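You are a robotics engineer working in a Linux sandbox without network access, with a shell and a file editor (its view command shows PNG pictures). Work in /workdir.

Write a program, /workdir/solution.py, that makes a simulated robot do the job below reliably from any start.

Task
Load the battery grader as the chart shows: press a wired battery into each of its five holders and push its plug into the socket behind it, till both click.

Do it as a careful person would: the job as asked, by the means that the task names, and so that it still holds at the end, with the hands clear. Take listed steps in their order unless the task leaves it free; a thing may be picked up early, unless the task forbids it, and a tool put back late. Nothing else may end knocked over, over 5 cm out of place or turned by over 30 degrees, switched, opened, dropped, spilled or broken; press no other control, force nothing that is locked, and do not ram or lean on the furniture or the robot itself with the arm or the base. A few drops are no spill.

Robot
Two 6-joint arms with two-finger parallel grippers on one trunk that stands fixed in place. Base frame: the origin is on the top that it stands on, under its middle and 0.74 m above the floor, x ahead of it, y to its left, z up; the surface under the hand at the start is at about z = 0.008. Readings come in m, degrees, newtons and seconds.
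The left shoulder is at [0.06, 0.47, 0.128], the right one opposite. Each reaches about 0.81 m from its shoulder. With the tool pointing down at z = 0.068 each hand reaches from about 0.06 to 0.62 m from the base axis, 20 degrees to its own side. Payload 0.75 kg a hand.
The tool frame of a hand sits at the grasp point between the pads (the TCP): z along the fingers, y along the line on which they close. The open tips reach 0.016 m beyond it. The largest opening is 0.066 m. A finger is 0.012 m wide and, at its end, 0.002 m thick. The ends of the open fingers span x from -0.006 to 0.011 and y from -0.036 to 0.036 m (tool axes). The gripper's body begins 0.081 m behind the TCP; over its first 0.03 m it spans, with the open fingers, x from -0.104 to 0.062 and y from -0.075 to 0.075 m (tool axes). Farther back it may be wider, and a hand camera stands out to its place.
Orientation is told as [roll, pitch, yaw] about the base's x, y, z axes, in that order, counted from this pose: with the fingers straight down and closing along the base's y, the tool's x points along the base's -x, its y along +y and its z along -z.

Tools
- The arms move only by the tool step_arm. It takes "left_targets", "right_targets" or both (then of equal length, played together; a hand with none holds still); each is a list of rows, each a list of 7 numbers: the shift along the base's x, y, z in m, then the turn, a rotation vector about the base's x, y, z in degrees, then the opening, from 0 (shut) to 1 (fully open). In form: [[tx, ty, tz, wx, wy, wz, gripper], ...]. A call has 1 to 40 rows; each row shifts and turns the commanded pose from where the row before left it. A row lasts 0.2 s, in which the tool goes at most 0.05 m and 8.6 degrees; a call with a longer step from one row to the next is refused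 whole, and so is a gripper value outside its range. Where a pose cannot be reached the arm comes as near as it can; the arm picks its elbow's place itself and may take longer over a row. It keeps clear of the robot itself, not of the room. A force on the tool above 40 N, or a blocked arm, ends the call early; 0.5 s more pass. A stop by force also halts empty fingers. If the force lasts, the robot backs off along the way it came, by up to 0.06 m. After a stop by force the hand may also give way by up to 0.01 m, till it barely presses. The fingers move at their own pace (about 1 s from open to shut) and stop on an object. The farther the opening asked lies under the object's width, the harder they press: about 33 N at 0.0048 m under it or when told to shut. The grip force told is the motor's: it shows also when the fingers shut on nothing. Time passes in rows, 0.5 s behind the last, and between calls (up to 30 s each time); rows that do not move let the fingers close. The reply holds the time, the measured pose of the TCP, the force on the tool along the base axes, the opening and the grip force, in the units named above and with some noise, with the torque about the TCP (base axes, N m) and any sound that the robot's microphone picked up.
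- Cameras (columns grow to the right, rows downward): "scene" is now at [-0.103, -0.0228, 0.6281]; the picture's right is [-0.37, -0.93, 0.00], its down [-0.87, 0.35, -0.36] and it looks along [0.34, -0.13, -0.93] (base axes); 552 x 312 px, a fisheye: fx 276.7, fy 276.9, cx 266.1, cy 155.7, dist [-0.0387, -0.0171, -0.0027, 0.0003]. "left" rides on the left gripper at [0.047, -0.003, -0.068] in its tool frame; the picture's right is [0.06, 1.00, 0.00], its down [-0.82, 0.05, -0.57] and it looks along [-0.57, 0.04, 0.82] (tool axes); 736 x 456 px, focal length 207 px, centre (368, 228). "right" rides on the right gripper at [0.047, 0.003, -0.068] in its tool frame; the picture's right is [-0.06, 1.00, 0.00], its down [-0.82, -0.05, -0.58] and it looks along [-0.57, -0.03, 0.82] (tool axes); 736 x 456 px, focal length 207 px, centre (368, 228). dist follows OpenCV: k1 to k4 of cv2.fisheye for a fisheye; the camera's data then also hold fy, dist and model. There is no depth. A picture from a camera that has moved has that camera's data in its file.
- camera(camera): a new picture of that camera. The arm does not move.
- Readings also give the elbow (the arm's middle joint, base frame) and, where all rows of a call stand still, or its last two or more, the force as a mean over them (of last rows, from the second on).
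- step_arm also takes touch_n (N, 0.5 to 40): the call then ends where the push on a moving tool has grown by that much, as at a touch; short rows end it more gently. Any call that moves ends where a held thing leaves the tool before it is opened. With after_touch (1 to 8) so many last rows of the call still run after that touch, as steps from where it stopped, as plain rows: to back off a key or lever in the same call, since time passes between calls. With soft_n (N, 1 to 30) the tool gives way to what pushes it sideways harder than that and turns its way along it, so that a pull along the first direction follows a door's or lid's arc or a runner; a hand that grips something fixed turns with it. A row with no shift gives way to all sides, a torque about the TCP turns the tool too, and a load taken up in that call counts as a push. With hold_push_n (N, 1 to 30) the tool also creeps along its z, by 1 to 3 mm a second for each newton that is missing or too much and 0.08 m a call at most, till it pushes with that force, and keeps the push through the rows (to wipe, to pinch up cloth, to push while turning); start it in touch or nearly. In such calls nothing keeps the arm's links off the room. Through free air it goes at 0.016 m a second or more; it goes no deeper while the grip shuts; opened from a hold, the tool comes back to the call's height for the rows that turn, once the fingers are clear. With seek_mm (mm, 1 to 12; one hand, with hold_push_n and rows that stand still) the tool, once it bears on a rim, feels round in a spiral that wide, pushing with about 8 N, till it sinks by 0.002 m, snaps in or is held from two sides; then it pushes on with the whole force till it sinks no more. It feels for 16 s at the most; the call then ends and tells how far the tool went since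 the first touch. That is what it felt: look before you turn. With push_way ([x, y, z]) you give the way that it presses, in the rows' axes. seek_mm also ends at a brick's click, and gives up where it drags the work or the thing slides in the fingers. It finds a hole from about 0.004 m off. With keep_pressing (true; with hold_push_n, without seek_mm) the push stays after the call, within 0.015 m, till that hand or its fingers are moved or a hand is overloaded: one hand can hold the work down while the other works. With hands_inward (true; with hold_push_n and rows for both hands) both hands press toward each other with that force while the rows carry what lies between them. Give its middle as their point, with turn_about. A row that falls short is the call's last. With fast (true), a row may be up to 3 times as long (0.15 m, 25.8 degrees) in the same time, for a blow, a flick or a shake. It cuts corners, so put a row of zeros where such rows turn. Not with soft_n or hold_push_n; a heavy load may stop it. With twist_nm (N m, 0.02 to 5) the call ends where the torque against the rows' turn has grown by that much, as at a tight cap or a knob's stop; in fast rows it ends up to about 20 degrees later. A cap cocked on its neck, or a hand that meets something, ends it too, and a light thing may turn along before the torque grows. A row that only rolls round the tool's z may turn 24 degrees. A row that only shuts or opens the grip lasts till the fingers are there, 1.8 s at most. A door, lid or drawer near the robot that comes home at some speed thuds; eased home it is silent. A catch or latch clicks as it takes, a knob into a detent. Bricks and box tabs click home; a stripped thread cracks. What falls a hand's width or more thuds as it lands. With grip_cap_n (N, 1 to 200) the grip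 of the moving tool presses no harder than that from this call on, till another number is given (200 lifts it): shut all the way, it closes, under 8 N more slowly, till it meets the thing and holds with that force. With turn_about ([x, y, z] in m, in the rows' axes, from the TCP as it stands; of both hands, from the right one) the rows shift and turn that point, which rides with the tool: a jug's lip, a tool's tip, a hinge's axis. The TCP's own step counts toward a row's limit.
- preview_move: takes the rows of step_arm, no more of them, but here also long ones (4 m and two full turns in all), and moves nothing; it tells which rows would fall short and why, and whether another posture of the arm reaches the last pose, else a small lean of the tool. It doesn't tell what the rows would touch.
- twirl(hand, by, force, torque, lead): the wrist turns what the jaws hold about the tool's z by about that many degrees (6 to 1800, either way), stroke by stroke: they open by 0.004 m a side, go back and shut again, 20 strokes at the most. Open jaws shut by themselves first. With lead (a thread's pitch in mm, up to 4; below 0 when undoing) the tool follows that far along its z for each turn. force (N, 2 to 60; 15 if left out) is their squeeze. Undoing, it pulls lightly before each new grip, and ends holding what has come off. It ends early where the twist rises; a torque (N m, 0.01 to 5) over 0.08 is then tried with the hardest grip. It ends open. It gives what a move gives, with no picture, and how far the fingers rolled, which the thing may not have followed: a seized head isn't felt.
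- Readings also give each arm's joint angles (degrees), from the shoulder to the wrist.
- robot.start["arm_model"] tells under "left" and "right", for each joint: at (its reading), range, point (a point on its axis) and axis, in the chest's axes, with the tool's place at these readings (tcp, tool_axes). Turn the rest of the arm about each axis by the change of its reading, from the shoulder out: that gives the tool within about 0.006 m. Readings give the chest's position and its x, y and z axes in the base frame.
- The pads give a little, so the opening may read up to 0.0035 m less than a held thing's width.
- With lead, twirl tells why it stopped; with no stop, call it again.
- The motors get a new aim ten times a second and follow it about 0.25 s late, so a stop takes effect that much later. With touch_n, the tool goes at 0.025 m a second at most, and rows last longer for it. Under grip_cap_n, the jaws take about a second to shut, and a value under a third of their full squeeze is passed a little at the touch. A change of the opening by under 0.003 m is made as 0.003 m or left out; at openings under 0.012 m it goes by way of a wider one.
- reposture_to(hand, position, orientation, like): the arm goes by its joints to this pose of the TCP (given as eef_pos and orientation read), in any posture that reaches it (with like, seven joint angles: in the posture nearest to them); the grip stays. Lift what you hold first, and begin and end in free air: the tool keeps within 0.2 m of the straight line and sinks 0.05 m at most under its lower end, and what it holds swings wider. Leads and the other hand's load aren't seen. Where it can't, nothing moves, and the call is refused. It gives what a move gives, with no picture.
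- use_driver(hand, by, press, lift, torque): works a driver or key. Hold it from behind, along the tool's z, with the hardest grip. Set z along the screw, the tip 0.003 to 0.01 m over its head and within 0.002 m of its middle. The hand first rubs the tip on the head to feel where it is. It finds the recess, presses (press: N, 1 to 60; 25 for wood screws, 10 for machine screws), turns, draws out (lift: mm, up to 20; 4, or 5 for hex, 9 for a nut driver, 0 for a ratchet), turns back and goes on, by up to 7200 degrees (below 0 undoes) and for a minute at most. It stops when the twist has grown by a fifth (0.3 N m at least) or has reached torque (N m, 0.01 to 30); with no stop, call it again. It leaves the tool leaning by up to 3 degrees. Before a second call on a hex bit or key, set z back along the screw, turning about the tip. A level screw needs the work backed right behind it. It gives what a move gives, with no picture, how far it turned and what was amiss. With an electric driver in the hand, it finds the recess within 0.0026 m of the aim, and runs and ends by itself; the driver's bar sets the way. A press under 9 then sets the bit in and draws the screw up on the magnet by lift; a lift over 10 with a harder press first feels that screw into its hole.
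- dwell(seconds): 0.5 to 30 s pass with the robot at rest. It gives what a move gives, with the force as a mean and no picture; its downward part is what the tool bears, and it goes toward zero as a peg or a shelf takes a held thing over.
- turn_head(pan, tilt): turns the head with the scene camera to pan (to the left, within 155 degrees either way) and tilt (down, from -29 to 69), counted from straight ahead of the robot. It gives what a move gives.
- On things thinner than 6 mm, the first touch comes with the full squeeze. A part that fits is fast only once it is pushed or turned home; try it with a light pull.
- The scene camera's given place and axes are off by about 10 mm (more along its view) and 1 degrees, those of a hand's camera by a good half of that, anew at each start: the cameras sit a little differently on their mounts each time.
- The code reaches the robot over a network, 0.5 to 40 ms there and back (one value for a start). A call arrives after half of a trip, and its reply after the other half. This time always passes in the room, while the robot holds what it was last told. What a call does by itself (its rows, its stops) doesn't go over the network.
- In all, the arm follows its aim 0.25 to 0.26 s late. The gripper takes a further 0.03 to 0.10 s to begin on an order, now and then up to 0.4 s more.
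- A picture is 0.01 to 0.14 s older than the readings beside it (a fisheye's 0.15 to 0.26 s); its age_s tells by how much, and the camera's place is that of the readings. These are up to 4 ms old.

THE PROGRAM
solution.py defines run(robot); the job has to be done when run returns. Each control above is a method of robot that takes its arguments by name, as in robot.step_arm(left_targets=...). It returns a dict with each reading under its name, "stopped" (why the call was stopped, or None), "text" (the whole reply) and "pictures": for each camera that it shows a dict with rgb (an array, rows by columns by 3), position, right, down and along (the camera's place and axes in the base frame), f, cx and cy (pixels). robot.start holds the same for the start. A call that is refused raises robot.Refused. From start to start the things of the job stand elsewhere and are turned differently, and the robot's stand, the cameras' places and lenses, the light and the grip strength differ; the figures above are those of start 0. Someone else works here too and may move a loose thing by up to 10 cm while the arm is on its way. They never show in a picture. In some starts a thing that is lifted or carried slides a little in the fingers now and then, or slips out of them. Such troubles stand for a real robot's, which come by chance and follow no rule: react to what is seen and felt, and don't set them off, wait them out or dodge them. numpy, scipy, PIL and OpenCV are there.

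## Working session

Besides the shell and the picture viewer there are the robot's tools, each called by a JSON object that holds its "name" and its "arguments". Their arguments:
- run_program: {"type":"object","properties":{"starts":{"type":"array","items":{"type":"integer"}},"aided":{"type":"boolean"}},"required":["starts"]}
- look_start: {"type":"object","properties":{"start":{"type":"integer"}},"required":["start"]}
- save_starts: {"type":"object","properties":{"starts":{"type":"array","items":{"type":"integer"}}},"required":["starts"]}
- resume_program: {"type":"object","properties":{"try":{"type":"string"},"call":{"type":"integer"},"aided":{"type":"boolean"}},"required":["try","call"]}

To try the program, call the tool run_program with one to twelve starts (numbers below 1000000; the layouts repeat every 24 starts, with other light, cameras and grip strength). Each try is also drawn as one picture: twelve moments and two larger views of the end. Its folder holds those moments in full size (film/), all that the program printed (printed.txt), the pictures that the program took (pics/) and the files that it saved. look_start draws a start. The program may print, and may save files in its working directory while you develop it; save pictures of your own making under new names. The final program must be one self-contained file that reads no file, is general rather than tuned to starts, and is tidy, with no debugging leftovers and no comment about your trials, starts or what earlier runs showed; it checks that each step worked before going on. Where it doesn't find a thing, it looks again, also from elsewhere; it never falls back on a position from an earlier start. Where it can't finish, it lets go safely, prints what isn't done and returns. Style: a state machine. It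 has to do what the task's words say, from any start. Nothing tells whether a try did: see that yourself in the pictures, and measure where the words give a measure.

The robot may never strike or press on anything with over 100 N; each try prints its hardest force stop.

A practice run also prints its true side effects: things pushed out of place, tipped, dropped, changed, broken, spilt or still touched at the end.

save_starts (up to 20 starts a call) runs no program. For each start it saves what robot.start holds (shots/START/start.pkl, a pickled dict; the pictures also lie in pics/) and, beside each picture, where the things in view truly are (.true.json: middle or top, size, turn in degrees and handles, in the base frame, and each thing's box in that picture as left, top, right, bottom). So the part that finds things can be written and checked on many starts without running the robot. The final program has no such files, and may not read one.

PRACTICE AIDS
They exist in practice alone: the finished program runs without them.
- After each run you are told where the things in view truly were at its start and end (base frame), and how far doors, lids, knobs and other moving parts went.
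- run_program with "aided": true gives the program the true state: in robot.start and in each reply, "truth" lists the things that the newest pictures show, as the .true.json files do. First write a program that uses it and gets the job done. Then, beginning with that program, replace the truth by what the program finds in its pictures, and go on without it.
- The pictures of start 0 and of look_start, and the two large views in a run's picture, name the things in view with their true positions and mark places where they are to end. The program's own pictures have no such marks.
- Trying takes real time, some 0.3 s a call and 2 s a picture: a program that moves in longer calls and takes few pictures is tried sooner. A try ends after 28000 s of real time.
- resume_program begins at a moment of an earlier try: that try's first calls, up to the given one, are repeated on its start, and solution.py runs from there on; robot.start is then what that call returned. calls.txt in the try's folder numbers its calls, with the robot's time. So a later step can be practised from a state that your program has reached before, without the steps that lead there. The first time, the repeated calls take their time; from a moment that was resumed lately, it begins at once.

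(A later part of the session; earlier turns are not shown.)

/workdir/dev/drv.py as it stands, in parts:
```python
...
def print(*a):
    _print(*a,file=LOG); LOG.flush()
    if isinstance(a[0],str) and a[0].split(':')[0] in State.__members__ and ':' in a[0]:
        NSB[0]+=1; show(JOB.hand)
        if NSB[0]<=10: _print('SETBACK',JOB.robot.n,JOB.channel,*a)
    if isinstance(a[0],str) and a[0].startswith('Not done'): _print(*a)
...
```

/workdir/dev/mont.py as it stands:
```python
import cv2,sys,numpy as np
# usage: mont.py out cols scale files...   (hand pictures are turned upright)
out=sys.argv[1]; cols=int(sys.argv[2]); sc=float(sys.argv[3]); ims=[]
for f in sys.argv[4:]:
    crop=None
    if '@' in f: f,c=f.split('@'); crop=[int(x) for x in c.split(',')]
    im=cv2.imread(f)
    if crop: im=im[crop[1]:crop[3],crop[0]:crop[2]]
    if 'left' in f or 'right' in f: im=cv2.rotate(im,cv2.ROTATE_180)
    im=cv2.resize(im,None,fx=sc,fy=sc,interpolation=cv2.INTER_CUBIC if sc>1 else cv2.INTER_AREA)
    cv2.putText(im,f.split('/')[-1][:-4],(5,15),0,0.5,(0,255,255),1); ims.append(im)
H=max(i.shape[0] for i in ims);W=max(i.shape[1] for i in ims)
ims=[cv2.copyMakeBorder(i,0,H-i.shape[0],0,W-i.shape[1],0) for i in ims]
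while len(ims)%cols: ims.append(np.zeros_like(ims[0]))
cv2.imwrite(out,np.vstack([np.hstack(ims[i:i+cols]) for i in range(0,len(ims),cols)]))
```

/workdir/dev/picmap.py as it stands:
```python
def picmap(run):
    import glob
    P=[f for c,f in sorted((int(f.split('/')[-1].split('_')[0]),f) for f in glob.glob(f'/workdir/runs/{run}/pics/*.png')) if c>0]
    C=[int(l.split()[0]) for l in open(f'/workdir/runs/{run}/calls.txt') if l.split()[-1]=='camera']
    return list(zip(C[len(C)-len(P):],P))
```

```bash
cd /workdir && grep -h -A1 "^PRESS_CELL [0-9]" runs/120_*/log.txt | grep "held cell" | cut -c1-90; python3 dev/final.py && cp solution.py bak/final_v8.py && diff bak/final_v7.py solution.py
```

```text
    held cell [-0.   0.1  0.4] [-0.1  0.1 -0. ] [54, 54, 54, 55, 54]
    held cell [ 0.2 -0.1  0. ] [ 0.  -0.4 -0. ] [53, 53, 53, 53, 53]
    held cell [0.1 0.  0.3] [-0.7  0.2 -0. ] [54, 54, 53, 53, 52]
    held cell [-1.3 -0.1  0.8] [-0. -1.  0.] [45, 46, 40, 46, 39]
    held cell [-0.4 -0.   0.4] [ 0.  -0.6 -0. ] [55, 54, 54, 54, 43]
    held cell [ 0.4  0.  -0.1] [-0.  -0.5  0. ] [56, 56, 56, 56, 46]
    held cell [ 0.  -0.  -0.1] [0.  0.1 0. ] [52, 52, 52, 52, 51]
    held cell [-0.1 -0.  -0. ] [ 0.2 -0.7 -0. ] [51, 51, 51, 50, 52]
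    held cell [-0.2 -0.  -0.1] [-0.2  0.2 -0. ] [54, 53, 54, 54, 53]
    held cell [ 0.6 -0.  -1.1] [ 0.2 -1.8 -0. ] [55, 55, 55, 55, 55]
    held cell [-0.4  0.  -2.4] [-0.4 -0.1  0. ] [57, 57, 57, 57, 57]
    held cell [ 0.1 -0.  -0.3] [-0.3 -0.6  0. ] [54, 54, 54, 54, 54]
    held cell [-0.7 -0.1  0.5] [ 0.2 -1.  -0. ] [54, 54, 54, 54, 43]
    held cell [-0.2  0.  -2.1] [-0.4  2.6 -0. ] [56, 56, 56, 47, 56]
    held cell [ 0.5  0.  -1.2] [-0.  -1.6  0. ] [54, 54, 54, 54, 54]
    held cell [-0.5 -0.   0.5] [-0.1  0.2 -0. ] [54, 54, 54, 54, 54]
    held cell [ 0.3 -0.1 -0.5] [-0.1 -1.3  0. ] [54, 54, 54, 54, 48]
    held cell [-0.5 -0.   0. ] [-0.2  1.  -0. ] [51, 51, 51, 51, 32]
    held cell [-0.6  0.   0.6] [-0.3  0.4 -0. ] [48, 47, 47, 48, 49]
    held cell [-0.4 -0.1 -0.1] [0.4 0.4 0. ] [41, 41, 40, 40, 33]
    held cell [ 0.6 -0.1 -1.7] [-0.  -2.8  0. ] [47, 46, 44, 47, 41]
    held cell [ 0.5 -0.1 -0.7] [-0.2 -1.4  0. ] [53, 53, 53, 53, 50]
    held cell [-0.9  0.  -0.9] [0.9 0.8 0. ] [48, 48, 47, 47, 47]
    held cell [-0.3  0.   0.2] [-0.  -0.2  0. ] [50, 49, 45, 50, 44]
    held cell [-4.4  0.   0.6] [ 0.3 -5.4 -0. ] [49, 49, 37, 51, 37]
    held cell [-0.4  0.1  0.5] [-0.4  0.2 -0. ] [46, 46, 46, 41, 44]
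    held cell [-0.   0.   0.2] [-0.1 -0.3  0. ] [48, 48, 47, 47, 49]
    held cell [ 0.3 -0.1  1.1] [ 0.5 -0.6 -0. ] [52, 53, 42, 33, 42]
    held cell [ 0.2  0.  -0.8] [ 0.2 -1.8 -0. ] [45, 45, 46, 46, 39]
    held cell [-2.3 -0.1  0.9] [-0.4 -2.   0. ] [46, 47, 42, 48, 41]
    held cell [ 0.4  0.1 -0.7] [ 0.  -1.5 -0. ] [48, 48, 48, 49, 41]
once: ['calibrate', 'carry_cell', 'carry_plug', 'check_cell', 'check_plug', 'choose', 'fetch', 'find_plug', 'finish', 'inspect', 'pick_cell', 'pick_plug', 'press_cell', 'push_plug', 'reseat_cell', 'reseat_plug', 'roll_cell', 'touch_panel', 'turn_hook']
undefined: set()
attributes never read: set()
2130 lines; over 120: 0 over 130: 0 max 120
397c397
<     """The outline of a battery as seen from eye."""
---
>     """The outline of a battery as seen from eye. Of an end face only the flanks count, clear of the terminal."""
400c400
<     axis = np.array([1.0, 0, 0])
---
>     axis, flanks = np.array([1.0, 0, 0]), np.pi + np.outer((1, -1), np.linspace(0.75, 1.35, 5)).ravel()
407c407
<         for angle in toward + np.pi * facing + np.linspace(-1, 1, 9):
---
>         for angle in toward + (flanks if facing else np.linspace(-1, 1, 9)):
1345a1346,1350
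>     def holder(self):
>         """The holder on or beside which it lies, or None."""
>         gaps = np.abs(self.spot[1, 3] - CHANNEL_Y)
>         return np.argmin(gaps) if abs(self.spot[0, 3]) < 0.06 and gaps.min() < LANE else None
> 
1526c1531
<         """Find how the battery now lies in the hand."""
---
>         """Find how the battery now lies in the hand. Its near end counts most, as it alone shows a slide."""
1533,1534c1538,1539
<                 for x in (0, -0.008, 0.008)]
<         fit = max(fits, key=lambda fit: fit.count)
---
>                 for x in (0, -0.004, 0.004, -0.008, 0.008)]
>         fit = max(fits, key=lambda fit: fit.count + 3 * np.count_nonzero(fit.matched[:, 0] < MM - CELL_HALF))
1671c1676,1679
<         """Choose the next battery and its holder: from the top down, from the middle out, curled leads last."""
---
>         """Choose the next battery and its holder: from the top down, from the middle out, curled leads last.
> 
>         A battery that lies loose on a holder comes first, and no other is brought there.
>         """
1677,1679c1685,1690
<         battery = min(known, key=lambda one: (self.troubles_at(one), covers[one], one.curled(), abs(one.pose[1, 3])))
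<         mates = [other for other in known if other.side == battery.side]
<         inward = sorted(CHANNELS)[::SIDES[battery.side]]
---
>         battery = min(known, key=lambda one: (self.troubles_at(one), one.holder() is None, covers[one], one.curled(),
>                                               abs(one.pose[1, 3])))
>         self.loose.remove(battery)
>         blocked = [other.holder() for other in self.loose]
>         mates = [other for other in known if other is battery or other.side == battery.side and other.holder() is None]
>         inward = sorted(sorted(CHANNELS)[::SIDES[battery.side]], key=blocked.count)
1685d1695
<         self.loose.remove(battery)
```

{"name": "run_program", "arguments": {"starts": [600048,600049,600050,600051,600060,600061,600062,600064]}}

```text
start 600048: the program ran to its end; ended at 832 s after 801 calls; force stops 0; side effects: none; picture: runs/121_start600048/film.png
truly, at the start (base frame, m): red battery lead middle [0.414, 0.308, 0.003]; wired battery middle [0.315, 0.32, 0.009], turned -101.0 degrees; red battery lead middle [0.394, 0.239, 0.003]; wired battery middle [0.296, 0.263, 0.009], turned -99.0 degrees; white lead plug middle [0.474, 0.236, 0.004], turned -99.0 degrees; red battery lead middle [0.24, 0.18, 0.003]; wired battery middle [0.147, 0.142, 0.009], turned -72.0 degrees; white lead plug middle [0.318, 0.197, 0.004], turned -72.0 degrees; red battery lead middle [0.465, -0.386, 0.003]; wired battery middle [0.364, -0.386, 0.009], turned -85.0 degrees; white lead plug middle [0.543, -0.369, 0.004], turned -85.0 degrees; red battery lead middle [0.284, -0.376, 0.003]; wired battery middle [0.197, -0.326, 0.009], turned -125.0 degrees; white lead plug middle [0.344, -0.429, 0.004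], turned -125.0 degrees; loading chart middle [0.658, -0.058, 0.133], turned -88.0 degrees
truly, at the end (base frame, m): red battery lead middle [0.401, 0.068, 0.022]; wired battery middle [0.329, 0.052, 0.021], turned -90.0 degrees; white lead plug middle [0.45, 0.052, 0.034], turned -89.0 degrees; red battery lead middle [0.404, -0.029, 0.021]; wired battery middle [0.329, -0.014, 0.021], turned -90.0 degrees; white lead plug middle [0.45, -0.014, 0.034], turned -90.0 degrees; red battery lead middle [0.401, -0.063, 0.022]; wired battery middle [0.33, -0.08, 0.021], turned -90.0 degrees; white lead plug middle [0.45, -0.08, 0.034], turned -90.0 degrees; red battery lead middle [0.4, -0.23, 0.023]; wired battery middle [0.329, -0.212, 0.021], turned -90.0 degrees; white lead plug middle [0.45, -0.212, 0.034], turned -90.0 degrees; red battery lead middle [0.405, -0.132, 0.022]; wired battery middle [0.33, -0.146, 0.021], turned -90.0 degrees; white lead plug middle [0.45, -0.146, 0.034], turned -90.0 degrees
TOUCH_PANEL: the fingers hold the plug too near to its nose

start 600049: the program ran to its end; ended at 1056 s after 948 calls; force stops 0; side effects: none; picture: runs/121_start600049/film.png
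truly, at the start (base frame, m): red battery lead middle [0.389, 0.429, 0.003]; wired battery middle [0.289, 0.429, 0.009], turned -94.0 degrees; white lead plug middle [0.468, 0.416, 0.004], turned -94.0 degrees; red battery lead middle [0.316, 0.286, 0.003]; wired battery middle [0.22, 0.315, 0.009], turned -101.0 degrees; white lead plug middle [0.396, 0.279, 0.004], turned -101.0 degrees; red battery lead middle [0.411, 0.226, 0.003]; wired battery middle [0.312, 0.21, 0.009], turned -86.0 degrees; white lead plug middle [0.491, 0.223, 0.004], turned -86.0 degrees; red battery lead middle [0.284, -0.231, 0.008]; wired battery middle [0.274, -0.221, 0.009], turned 53.0 degrees; white lead plug middle [0.359, -0.251, 0.004], turned -95.0 degrees; red battery lead middle [0.307, -0.393, 0.003]; wired battery middle [0.22, -0.444, 0.009], turned -65.0 degrees; white lead plug middle [0.382, -0.368, 0.004], turned -65.0 degrees; loading chart middle [0.656, -0.014, 0.133], turned -89.0 degrees
truly, at the end (base frame, m): red battery lead middle [0.401, 0.118, 0.021]; wired battery middle [0.329, 0.102, 0.021], turned -90.0 degrees; white lead plug middle [0.45, 0.102, 0.034], turned -90.0 degrees; red battery lead middle [0.405, 0.021, 0.021]; wired battery middle [0.33, 0.036, 0.021], turned -90.0 degrees; white lead plug middle [0.45, 0.036, 0.034], turned -90.0 degrees; red battery lead middle [0.401, -0.013, 0.022]; wired battery middle [0.331, -0.03, 0.021], turned -90.0 degrees; white lead plug middle [0.45, -0.03, 0.034], turned -90.0 degrees; red battery lead middle [0.398, -0.159, 0.021]; wired battery middle [0.332, -0.162, 0.021], turned 90.0 degrees; white lead plug middle [0.45, -0.162, 0.034], turned -90.0 degrees; red battery lead middle [0.406,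 -0.081, 0.021]; wired battery middle [0.33, -0.096, 0.021], turned -90.0 degrees; white lead plug middle [0.45, -0.096, 0.034], turned -90.0 degrees
PICK_PLUG: the plug is no longer where it was
PICK_PLUG: the plug is no longer where it was

start 600050: the program ran to its end; ended at 765 s after 728 calls; force stops 0; side effects: none; picture: runs/121_start600050/film.png
truly, at the start (base frame, m): red battery lead middle [0.308, 0.378, 0.003]; wired battery middle [0.208, 0.382, 0.009], turned -96.0 degrees; white lead plug middle [0.387, 0.362, 0.004], turned -96.0 degrees; red battery lead middle [0.3, 0.28, 0.003]; wired battery middle [0.207, 0.317, 0.009], turned -106.0 degrees; white lead plug middle [0.379, 0.267, 0.004], turned -106.0 degrees; red battery lead middle [0.369, 0.23, 0.003]; wired battery middle [0.27, 0.245, 0.009], turned -103.0 degrees; white lead plug middle [0.445, 0.203, 0.004], turned -103.0 degrees; red battery lead middle [0.284, -0.257, 0.006]; wired battery middle [0.229, -0.251, 0.009], turned -8.0 degrees; white lead plug middle [0.348, -0.302, 0.004], turned -80.0 degrees; red battery lead middle [0.435, -0.415, 0.003]; wired battery middle [0.336, -0.43, 0.009], turned -86.0 degrees; white lead plug middle [0.515, -0.419, 0.004], turned -86.0 degrees; loading chart middle [0.669, -0.025, 0.133], turned -89.0 degrees
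truly, at the end (base frame, m): red battery lead middle [0.402, 0.118, 0.021]; wired battery middle [0.33, 0.102, 0.021], turned -90.0 degrees; white lead plug middle [0.45, 0.102, 0.034], turned -90.0 degrees; red battery lead middle [0.404, 0.021, 0.021]; wired battery middle [0.329, 0.036, 0.021], turned -90.0 degrees; white lead plug middle [0.45, 0.036, 0.034], turned -90.0 degrees; red battery lead middle [0.4, -0.013, 0.022]; wired battery middle [0.329, -0.03, 0.021], turned -90.0 degrees; white lead plug middle [0.45, -0.03, 0.034], turned -90.0 degrees; red battery lead middle [0.393, -0.171, 0.032]; wired battery middle [0.329, -0.162, 0.021], turned -90.0 degrees; white lead plug middle [0.45, -0.162, 0.034], turned -90.0 degrees; red battery lead middle [0.405, -0.082, 0.021]; wired battery middle [0.329, -0.096, 0.021], turned -90.0 degrees; white lead plug middle [0.45, -0.096, 0.034], turned -90.0 degrees

start 600051: the program ran to its end; ended at 806 s after 778 calls; force stops 0; side effects: none; picture: runs/121_start600051/film.png
truly, at the start (base frame, m): red battery lead middle [0.471, 0.33, 0.003]; wired battery middle [0.38, 0.371, 0.009], turned -118.0 degrees; white lead plug middle [0.538, 0.287, 0.004], turned -118.0 degrees; red battery lead middle [0.402, 0.258, 0.004]; wired battery middle [0.307, 0.29, 0.009], turned -103.0 degrees; white lead plug middle [0.482, 0.248, 0.004], turned -103.0 degrees; red battery lead middle [0.359, 0.248, 0.003]; wired battery middle [0.266, 0.212, 0.009], turned -73.0 degrees; white lead plug middle [0.438, 0.263, 0.004], turned -73.0 degrees; red battery lead middle [0.424, -0.305, 0.003]; wired battery middle [0.337, -0.254, 0.009], turned -115.0 degrees; white lead plug middle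 [0.5, -0.33, 0.004], turned -115.0 degrees; red battery lead middle [0.3, -0.361, 0.003]; wired battery middle [0.207, -0.397, 0.009], turned -74.0 degrees; white lead plug middle [0.379, -0.347, 0.004], turned -74.0 degrees; loading chart middle [0.663, -0.048, 0.133], turned -92.0 degrees
truly, at the end (base frame, m): red battery lead middle [0.401, 0.118, 0.021]; wired battery middle [0.328, 0.102, 0.021], turned -90.0 degrees; white lead plug middle [0.45, 0.102, 0.034], turned -89.0 degrees; red battery lead middle [0.404, -0.045, 0.021]; wired battery middle [0.329, -0.03, 0.021], turned -90.0 degrees; white lead plug middle [0.45, -0.03, 0.034], turned -90.0 degrees; red battery lead middle [0.402, 0.053, 0.021]; wired battery middle [0.331, 0.036, 0.021], turned -90.0 degrees; white lead plug middle [0.45, 0.036, 0.034], turned -90.0 degrees; red battery lead middle [0.401, -0.114, 0.022]; wired battery middle [0.329, -0.096, 0.021], turned -90.0 degrees; white lead plug middle [0.45, -0.096, 0.034], turned -90.0 degrees; red battery lead middle [0.405, -0.148, 0.021]; wired battery middle [0.329, -0.162, 0.021], turned -90.0 degrees; white lead plug middle [0.45, -0.162, 0.034], turned -90.0 degrees
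PICK_CELL: the fingers do not get around it

start 600060: the program ran to its end; ended at 987 s after 903 calls; force stops 0; side effects: none; picture: runs/121_start600060/film.png
truly, at the start (base frame, m): red battery lead middle [0.242, 0.384, 0.003]; wired battery middle [0.15, 0.343, 0.009], turned -70.0 degrees; white lead plug middle [0.319, 0.404, 0.004], turned -70.0 degrees; red battery lead middle [0.366, 0.316, 0.003]; wired battery middle [0.266, 0.325, 0.009], turned -90.0 degrees; white lead plug middle [0.446, 0.325, 0.004], turned -90.0 degrees; red battery lead middle [0.417, 0.21, 0.003]; wired battery middle [0.318, 0.196, 0.009], turned -86.0 degrees; white lead plug middle [0.497, 0.207, 0.004], turned -86.0 degrees; red battery lead middle [0.286, -0.234, 0.004]; wired battery middle [0.274, -0.221, 0.01], turned 45.0 degrees; white lead plug middle [0.356, -0.257, 0.004], turned -63.0 degrees; red battery lead middle [0.294, -0.392, 0.003]; wired battery middle [0.205, -0.438, 0.009], turned -68.0 degrees; white lead plug middle [0.371, -0.371, 0.004], turned -68.0 degrees; loading chart middle [0.66, -0.033, 0.133], turned -90.0 degrees
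truly, at the end (base frame, m): red battery lead middle [0.402, 0.118, 0.022]; wired battery middle [0.33, 0.102, 0.021], turned -90.0 degrees; white lead plug middle [0.45, 0.102, 0.034], turned -90.0 degrees; red battery lead middle [0.405, 0.021, 0.021]; wired battery middle [0.33, 0.036, 0.021], turned -90.0 degrees; white lead plug middle [0.45, 0.036, 0.034], turned -90.0 degrees; red battery lead middle [0.401, -0.013, 0.022]; wired battery middle [0.33, -0.03, 0.021], turned -90.0 degrees; white lead plug middle [0.45, -0.03, 0.034], turned -90.0 degrees; red battery lead middle [0.394, -0.167, 0.039]; wired battery middle [0.331, -0.162, 0.021], turned 90.0 degrees; white lead plug middle [0.45, -0.162, 0.034], turned -91.0 degrees; red battery lead middle [0.405, -0.081, 0.021]; wired battery middle [0.33, -0.096, 0.021], turned -90.0 degrees; white lead plug middle [0.45, -0.096, 0.034], turned -90.0 degrees

start 600061: the program ran to its end; ended at 1095 s after 980 calls; force stops 0; side effects: none; picture: runs/121_start600061/film.png
truly, at the start (base frame, m): red battery lead middle [0.325, 0.328, 0.003]; wired battery middle [0.227, 0.312, 0.009], turned -85.0 degrees; white lead plug middle [0.405, 0.328, 0.004], turned -85.0 degrees; red battery lead middle [0.262, 0.194, 0.004]; wired battery middle [0.258, 0.17, 0.009], turned 101.0 degrees; white lead plug middle [0.301, 0.232, 0.005], turned -83.0 degrees; red battery lead middle [0.246, 0.161, 0.021]; wired battery middle [0.185, 0.209, 0.009], turned -148.0 degrees; white lead plug middle [0.308, 0.154, 0.005], turned -113.0 degrees; red battery lead middle [0.25, -0.311, 0.003]; wired battery middle [0.153, -0.287, 0.009], turned -99.0 degrees; white lead plug middle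 [0.331, -0.314, 0.004], turned -99.0 degrees; red battery lead middle [0.302, -0.426, 0.003]; wired battery middle [0.213, -0.472, 0.009], turned -67.0 degrees; white lead plug middle [0.379, -0.403, 0.004], turned -67.0 degrees; loading chart middle [0.604, -0.106, 0.133], turned -90.0 degrees
truly, at the end (base frame, m): red battery lead middle [0.354, -0.064, 0.02]; wired battery middle [0.28, -0.08, 0.021], turned -90.0 degrees; white lead plug middle [0.4, -0.08, 0.034], turned -90.0 degrees; red battery lead middle [0.345, -0.031, 0.036]; wired battery middle [0.281, -0.014, 0.022], turned 90.0 degrees; white lead plug middle [0.4, -0.014, 0.034], turned -90.0 degrees; red battery lead middle [0.347, 0.047, 0.044]; wired battery middle [0.28, 0.052, 0.021], turned -90.0 degrees; white lead plug middle [0.4, 0.052, 0.034], turned -90.0 degrees; red battery lead middle [0.351, -0.164, 0.022]; wired battery middle [0.279, -0.146, 0.021], turned -90.0 degrees; white lead plug middle [0.4, -0.146, 0.034], turned -90.0 degrees; red battery lead middle [0.355, -0.197, 0.021]; wired battery middle [0.279, -0.212, 0.021], turned -90.0 degrees; white lead plug middle [0.4, -0.212, 0.034], turned -90.0 degrees

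start 600062: the program ran to its end; ended at 900 s after 818 calls; force stops 0; side effects: none; picture: runs/121_start600062/film.png
truly, at the start (base frame, m): red battery lead middle [0.306, 0.42, 0.003]; wired battery middle [0.23, 0.389, 0.009], turned -75.0 degrees; white lead plug middle [0.36, 0.391, 0.004], turned -119.0 degrees; red battery lead middle [0.206, 0.241, 0.003]; wired battery middle [0.108, 0.261, 0.009], turned -96.0 degrees; white lead plug middle [0.287, 0.242, 0.005], turned -97.0 degrees; red battery lead middle [0.304, 0.235, 0.005]; wired battery middle [0.229, 0.239, 0.011], turned -102.0 degrees; white lead plug middle [0.36, 0.237, 0.004], turned -69.0 degrees; red battery lead middle [0.301, -0.339, 0.003]; wired battery middle [0.215, -0.288, 0.009], turned -115.0 degrees; white lead plug middle [0.377, -0.365, 0.004], turned -115.0 degrees; red battery lead middle [0.29, -0.453, 0.003]; wired battery middle [0.204, -0.503, 0.009], turned -65.0 degrees; white lead plug middle [0.366, -0.426, 0.004], turned -65.0 degrees; loading chart middle [0.601, -0.126, 0.133], turned -90.0 degrees
truly, at the end (base frame, m): red battery lead middle [0.351, 0.005, 0.023]; wired battery middle [0.28, -0.014, 0.021], turned -90.0 degrees; white lead plug middle [0.4, -0.014, 0.034], turned -90.0 degrees; red battery lead middle [0.354, -0.096, 0.02]; wired battery middle [0.28, -0.08, 0.021], turned -90.0 degrees; white lead plug middle [0.4, -0.08, 0.034], turned -90.0 degrees; red battery lead middle [0.351, 0.062, 0.024]; wired battery middle [0.28, 0.052, 0.021], turned -90.0 degrees; white lead plug middle [0.4, 0.052, 0.034], turned -90.0 degrees; red battery lead middle [0.351, -0.164, 0.023]; wired battery middle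 [0.28, -0.146, 0.021], turned -90.0 degrees; white lead plug middle [0.4, -0.146, 0.034], turned -90.0 degrees; red battery lead middle [0.355, -0.198, 0.021]; wired battery middle [0.28, -0.212, 0.021], turned -90.0 degrees; white lead plug middle [0.4, -0.212, 0.034], turned -90.0 degrees

start 600064: the program ran to its end; ended at 897 s after 847 calls; force stops 0; side effects: none; picture: runs/121_start600064/film.png
truly, at the start (base frame, m): red battery lead middle [0.248, 0.295, 0.003]; wired battery middle [0.153, 0.265, 0.009], turned -76.0 degrees; white lead plug middle [0.327, 0.308, 0.004], turned -76.0 degrees; red battery lead middle [0.454, 0.193, 0.003]; wired battery middle [0.372, 0.251, 0.009], turned -120.0 degrees; white lead plug middle [0.527, 0.161, 0.004], turned -120.0 degrees; red battery lead middle [0.283, 0.21, 0.006]; wired battery middle [0.235, 0.209, 0.009], turned 10.0 degrees; white lead plug middle [0.35, 0.161, 0.004], turned -116.0 degrees; red battery lead middle [0.331, -0.328, 0.003]; wired battery middle [0.231, -0.318, 0.009], turned -91.0 degrees; white lead plug middle [0.411, -0.32, 0.004], turned -91.0 degrees; red battery lead middle [0.332, -0.438, 0.003]; wired battery middle [0.232, -0.445, 0.009], turned -91.0 degrees; white lead plug middle [0.412, -0.449, 0.004], turned -91.0 degrees; loading chart middle [0.653, -0.1, 0.133], turned -90.0 degrees
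truly, at the end (base frame, m): red battery lead middle [0.401, 0.002, 0.022]; wired battery middle [0.33, -0.014, 0.021], turned -90.0 degrees; white lead plug middle [0.45, -0.014, 0.034], turned -90.0 degrees; red battery lead middle [0.404, -0.096, 0.021]; wired battery middle [0.329, -0.08, 0.021], turned -90.0 degrees; white lead plug middle [0.45, -0.08, 0.034], turned -90.0 degrees; red battery lead middle [0.389, 0.055, 0.038]; wired battery middle [0.329, 0.052, 0.021], turned -90.0 degrees; white lead plug middle [0.45, 0.052, 0.034], turned -90.0 degrees; red battery lead middle [0.401, -0.164, 0.022]; wired battery middle [0.331, -0.146, 0.021], turned -90.0 degrees; white lead plug middle [0.45, -0.146, 0.034], turned -90.0 degrees; red battery lead middle [0.405, -0.198, 0.022]; wired battery middle [0.329, -0.212, 0.021], turned -90.0 degrees; white lead plug middle [0.45, -0.212, 0.034], turned -90.0 degrees
PICK_CELL: the fingers do not get around it
PRESS_CELL: the battery did not click into its holder
```

```bash
cd /workdir && grep -c "" runs/11[0-9]_*/printed.txt | wc -l; cat runs/11[0-9]_*/printed.txt | grep -v "^SETBACK\|^seated" | sort | uniq -c | sort -rn | head -20; cat dev/seq.py | head -30; cat dev/pc.py | head -30; python3 dev/seq.py 121_start600051 | head -60
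```

```text
48
     20 CHOOSE: no loose battery and its lead can be made out
     16 FETCH: there is no room for the fingers at the lead
     11 PRESS_CELL: the battery did not click into its holder
      4 TOUCH_PANEL: the fingers hold the plug too near to its nose
      3 []
      3 PICK_CELL: the fingers do not get around it
      2 RELAY: there is no room for the fingers at the lead
      2 PICK_PLUG: the plug is no longer where it was
      2 Not done: CH 3 has no battery.
      1 {'stopped': None, 'left_eef_pos': [0.3381, -0.0308, 0.0371], 'left_orientation': [4.4, -18.3, -5.9], 'left_force': [4.2, -7.7, 20.4], 'left_moment': [-0.15, 0.08, -0.02], 'left_width': 0.0173, 'left_grasp_force': 25.4, 'left_joint angles': [67.2, 46.9, 0.0, 55.4, -18.9, 73.6, 66.7], 'left_elbow': [0.1612, 0.231, 0.29], "left joints allow a turn about the tool's z of": [240.0, -100.0]}
      1 {'stopped': None, 'left_eef_pos': [0.2839, -0.0855, 0.0334], 'left_orientation': [-7.5, -15.1, 6.1], 'left_force': [0.7, -4.5, 24.8], 'left_moment': [-0.06, 0.07, -0.1], 'left_width': 0.0172, 'left_grasp_force': 28.0, 'left_joint angles': [72.4, 49.4, 0.0, 50.9, -14.0, 69.7, 81.1], 'left_elbow': [0.141, 0.2159, 0.2779], "left joints allow a turn about the tool's z of": [250.0, -90.0]}
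      1 {'stopped': None, 'left_eef_pos': [0.2782, -0.0777, 0.0358], 'left_orientation': [-3.7, -13.3, -0.8], 'left_force': [3.2, -10.9, 19.7], 'left_moment': [-0.02, 0.12, -0.05], 'left_width': 0.0173, 'left_grasp_force': 26.0, 'left_joint angles': [72.1, 49.0, 0.0, 50.6, -11.9, 72.8, 73.6], 'left_elbow': [0.142, 0.2171, 0.2801], "left joints allow a turn about the tool's z of": [240.0, -100.0]}
      1 [{'name': 'wired battery', 'centre': [0.322, 0.339, 0.009], 'size': [0.018, 0.065, 0.018], 'yaw': -71.0, 'tilt': 0, 'foot_top_z': [0.0, 0.018]}, {'name': 'wired battery', 'centre': [0.215, 0.274, 0.009], 'size': [0.018, 0.065, 0.018], 'yaw': -87.0, 'tilt': 0, 'foot_top_z': [0.0, 0.018]}, {'name': 'wired battery', 'centre': [0.283, -0.08, 0.024], 'size': [0.018, 0.065, 0.018], 'yaw': -91.0, 'tilt': 8, 'foot_top_z': [0.011, 0.037]}, {'name': 'wired battery', 'centre': [0.092, -0.295, 0.009], 'size': [0.018, 0.065, 0.018], 'yaw': -101.0, 'tilt': 0, 'foot_top_z': [0.0, 0.018]}, {'name': 'wired battery', 'centre': [0.276, -0.411, 0.009], 'size': [0.018, 0.065, 0.018], 'yaw': -61.0, 'tilt': 0, 'foot_top_z': [0.0, 0.018]}]
      1 [{'name': 'wired battery', 'centre': [0.289, 0.429, 0.009], 'size': [0.018, 0.065, 0.018], 'yaw': -94.0, 'tilt': 0, 'foot_top_z': [0.0, 0.018]}, {'name': 'wired battery', 'centre': [0.22, 0.314, 0.009], 'size': [0.018, 0.065, 0.018], 'yaw': -101.0, 'tilt': 0, 'foot_top_z': [0.0, 0.018]}, {'name': 'wired battery', 'centre': [0.329, -0.03, 0.023], 'size': [0.018, 0.065, 0.018], 'yaw': -90.0, 'tilt': 4, 'foot_top_z': [0.012, 0.034]}, {'name': 'wired battery', 'centre': [0.274, -0.221, 0.009], 'size': [0.018, 0.065, 0.018], 'yaw': 53.0, 'tilt': 0, 'foot_top_z': [0.0, 0.018]}, {'name': 'wired battery', 'centre': [0.22, -0.444, 0.009], 'size': [0.018, 0.065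, 0.018], 'yaw': -65.0, 'tilt': 0, 'foot_top_z': [0.0, 0.018]}]
      1 [{'name': 'wired battery', 'centre': [0.116, 0.302, 0.009], 'size': [0.018, 0.065, 0.018], 'yaw': -87.0, 'tilt': 0, 'foot_top_z': [0.0, 0.018]}, {'name': 'wired battery', 'centre': [0.119, 0.265, 0.009], 'size': [0.018, 0.065, 0.018], 'yaw': -92.0, 'tilt': 0, 'foot_top_z': [0.0, 0.018]}, {'name': 'wired battery', 'centre': [0.274, -0.079, 0.024], 'size': [0.018, 0.065, 0.018], 'yaw': -90.0, 'tilt': 5, 'foot_top_z': [0.012, 0.036]}, {'name': 'wired battery', 'centre': [0.344, -0.31, 0.009], 'size': [0.018, 0.065, 0.018], 'yaw': -125.0, 'tilt': 0, 'foot_top_z': [0.0, 0.018]}, {'name': 'wired battery', 'centre': [0.174, -0.383, 0.009], 'size': [0.018, 0.065, 0.018], 'yaw': -126.0, 'tilt': 0, 'foot_top_z': [0.0, 0.018]}]
      1 TOUCH_PANEL: the plug does not get to the panel
      1 PRESS_CELL: the battery does not get over its holder
      1 PICK_PLUG: the fingers do not have it by its sides
      1 PICK_CELL: the way to the battery is blocked
      1 Not done: CH 2 has no battery.
import sys
exec(open('/workdir/dev/picmap.py').read())
run=sys.argv[1]; P=dict(picmap(run)); s='0  '
for l in open(f'/workdir/runs/{run}/calls.txt'):
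    n=int(l.split()[0]); k=l.split()[3]
    if n%100==0: s+=f'\n{n} '
    s+='!' if len(l.split())>4 else {'step_arm':'.','preview_move':'p','turn_head':'h','reposture_to':'U'}.get(k) or P[n].split('_')[-1][0].upper()
print(s)
# usage: pc.py run cols scale crop call call ... : the program's pictures taken at or just after these calls
import sys,glob,subprocess
run,cols,sc,crop=sys.argv[1:5]
exec(open('/workdir/dev/picmap.py').read()); P=picmap(run)
fs=[next(p for c,p in P if c>=int(n)) for n in sys.argv[5:]]
subprocess.run(['python3','/workdir/dev/mont.py','/tmp/m.png',cols,sc]+[f+('' if crop=='-' else '@'+crop) for f in fs])
0  ..hS.L.L.L.L...R.R.R.R..hSp.Rp.Rp.Rp.Rp.Rp.Rp.Rp.Rp.Rp.R..p.Lp.Lp.Lp.Lp.Lp.Lp.Lp.Lp.Lp.Lp.Lp.Lp.Lp.
100 Lp.L..p.R.R......R.R..................hSp.L.L.........L.L......................hSp.L...L........L.L.
200 .........................hSp.R...R........hSp.Rp.Rp.Rp.Rp.R..p.L...L......L.L.................hSppp.
300 R.R.......R.R.................p.Lp.Lp.Lp.Lp.Lp..L..L.......L..............L......................p.L
400 p.Lp.Lp.Lp.Lp.Lp.Lp.L.p..L....L.........L..............L.......................p.Rp.R.p.Rp.Rp.Rp..R.
500 ...R......R..............R..............................p.Rp.R.p.Rp.Rp.Rp..R...R........R...........
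600 ...R.............................p.Rp.R.p.Rp.Rp.Rp..R.R.....R.....................R.................
700 ..........p.Lp.Lp.Lp.Lp.Lp.Lp.Lp.L..p.Rp.R.p.Rp.R.p.Rp.R.p.Rp.R.p.Rp.R.p.Rp.R..
```

```bash
cd /workdir && python3 dev/seq.py 121_start600064 | head -5; sed -n 228,244p runs/121_start600051/calls.txt; python3 dev/pc.py 121_start600051 2 1 - 229 233 248 250
```

```text
0  ..hS.L.L.L.L...R.R.R.R..hSp.Rp.Rp.Rp.Rp.Rp.Rp.Rp.Rp.Rp.R..p.Lp.Lp.Lp.Lp.Lp.Lp.Lp.Lp.Lp.Lp.Lp.Lp.Lp.
100 Lp.L..p.R.R.........R.R.......................................hSp.L..L.......L.L................hSp.
200 L.L........L.L.................hSp.R..R.......hSp.Rp.Rp.Rp.Rp.R..p.L.L.......L.L....................
300 .............L......hSp.Lp.Lp.Lp.Lp.L.p.L.L.........L.L..................hSppp.R..R.......R.R.......
400 ..........p.Lp.Lp.Lp.Lp.Lp.Lp.Lp.Lp..L...L.........L...............L.......................p.Rp.R.p.
228 238.6 s step_arm
229 238.6 s camera
230 240.0 s step_arm
231 240.9 s step_arm
232 241.8 s step_arm
233 241.8 s camera
234 242.8 s step_arm
235 243.8 s step_arm
236 244.7 s step_arm
237 245.4 s step_arm
238 246.1 s step_arm
239 247.6 s step_arm
240 249.3 s step_arm
241 251.1 s step_arm
242 252.1 s turn_head
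243 252.1 s camera
244 253.8 s preview_move
```

View /tmp/m.png

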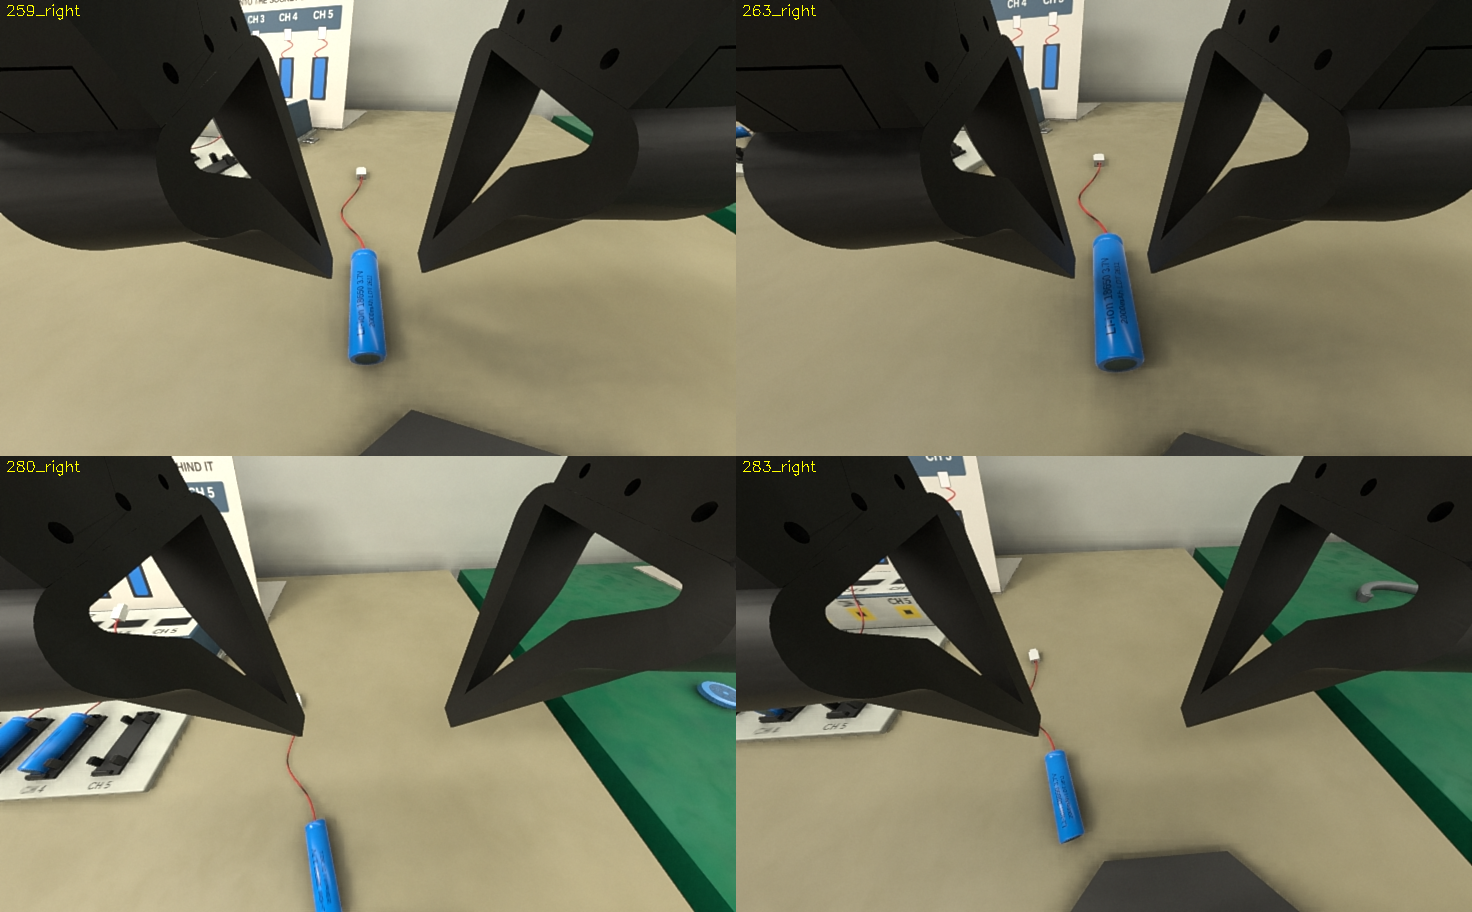

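```bash
cd /workdir && cat > solution.py <<'EOF'
def run(robot):
    print({k: v for k, v in robot.start.items() if k.startswith("right") or k in ("stopped",)}, robot.start.get("text", "")[:300])
EOF
grep -l "PICK_CELL: the fingers do not get around" runs/1[01][0-9]_*/printed.txt
```

```text
runs/109_start600003/printed.txt
runs/109_start600004/printed.txt
runs/113_start600040/printed.txt
runs/114_start600027/printed.txt
runs/114_start600028/printed.txt
```

{"name": "resume_program", "arguments": {"try": "121_start600051", "call": 236}}

```text
start 600051: the program ran to its end; ended at 245 s after 0 calls; force stops 0; side effects: none; picture: runs/122_start600051/film.png
truly, at the start (base frame, m): red battery lead middle [0.471, 0.33, 0.003]; wired battery middle [0.38, 0.371, 0.009], turned -118.0 degrees; white lead plug middle [0.538, 0.287, 0.004], turned -118.0 degrees; red battery lead middle [0.402, 0.258, 0.004]; wired battery middle [0.307, 0.29, 0.009], turned -103.0 degrees; white lead plug middle [0.482, 0.248, 0.004], turned -103.0 degrees; red battery lead middle [0.359, 0.248, 0.003]; wired battery middle [0.266, 0.212, 0.009], turned -73.0 degrees; white lead plug middle [0.438, 0.263, 0.004], turned -73.0 degrees; red battery lead middle [0.424, -0.305, 0.003]; wired battery middle [0.337, -0.254, 0.009], turned -115.0 degrees; white lead plug middle [0.5, -0.33, 0.004], turned -115.0 degrees; red battery lead middle [0.3, -0.361, 0.003]; wired battery middle [0.207, -0.397, 0.009], turned -74.0 degrees; white lead plug middle [0.379, -0.347, 0.004], turned -74.0 degrees; loading chart middle [0.663, -0.048, 0.133], turned -92.0 degrees
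truly, at the end (base frame, m): red battery lead middle [0.471, 0.33, 0.003]; wired battery middle [0.38, 0.371, 0.009], turned -118.0 degrees; white lead plug middle [0.538, 0.287, 0.004], turned -118.0 degrees; red battery lead middle [0.422, -0.042, 0.041]; wired battery middle [0.329, -0.03, 0.021], turned -90.0 degrees; white lead plug middle [0.49, -0.038, 0.082], turned -94.0 degrees; red battery lead middle [0.424, 0.046, 0.041]; wired battery middle [0.331, 0.036, 0.021], turned -90.0 degrees; white lead plug middle [0.491, 0.041, 0.083], turned -87.0 degrees; red battery lead middle [0.423, -0.109, 0.041]; wired battery middle [0.329, -0.096, 0.021], turned -90.0 degrees; white lead plug middle [0.491, -0.108, 0.082], turned -97.0 degrees; red battery lead middle [0.3, -0.361, 0.003]; wired battery middle [0.207, -0.397, 0.009], turned -74.0 degrees; white lead plug middle [0.379, -0.347, 0.004], turned -74.0 degrees
{'stopped': None, 'right_eef_pos': [0.2051, -0.3947, 0.0293], 'right_orientation': [1.3, -14.7, 14.9], 'right_force': [0.1, 1.2, 1.3], 'right_moment': [-0.01, 0.05, -0.03], 'right_width': 0.0279, 'right_grasp_force': 0.0, 'right_joint angles': [30.6, -34.8, 0.0, 163.1, -4.3, 37.3, 18.6], 'right_elbow': [-0.045, -0.5321, 0.4078], 'right hand out of reach, approached as far as the arm can': "row 2 (row 2: the arm would meet the robot's body; short by 0.008 m and 0.0 degrees)", "right joints allow a turn about the tool's z of": [10.0, -30.0]} time_s: 244.7
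left_eef_pos: [0.2872, 0.4695, 0.23]
left_orientation: [-0.6, -3.6, 1.1]
left_force: [-0.1, -0.4, -1.8]
left_moment: [0.02, -0.07, 0.04]
left_width: 0.066
left_grasp_force: 0.0
left_joint angles: [-0.4, -27.4, 0.0, 116.0, 0.6, 87.8, 0.6]
left_elbow: [-0.025, 0.4688, 0.4219]
right_eef_p
```

```bash
cd /workdir && cp bak/final_v8.py solution.py
```

```text
(no output)
```

```bash
cd /workdir && cmp solution.py bak/final_v8.py && echo v8
```

```text
v8
```

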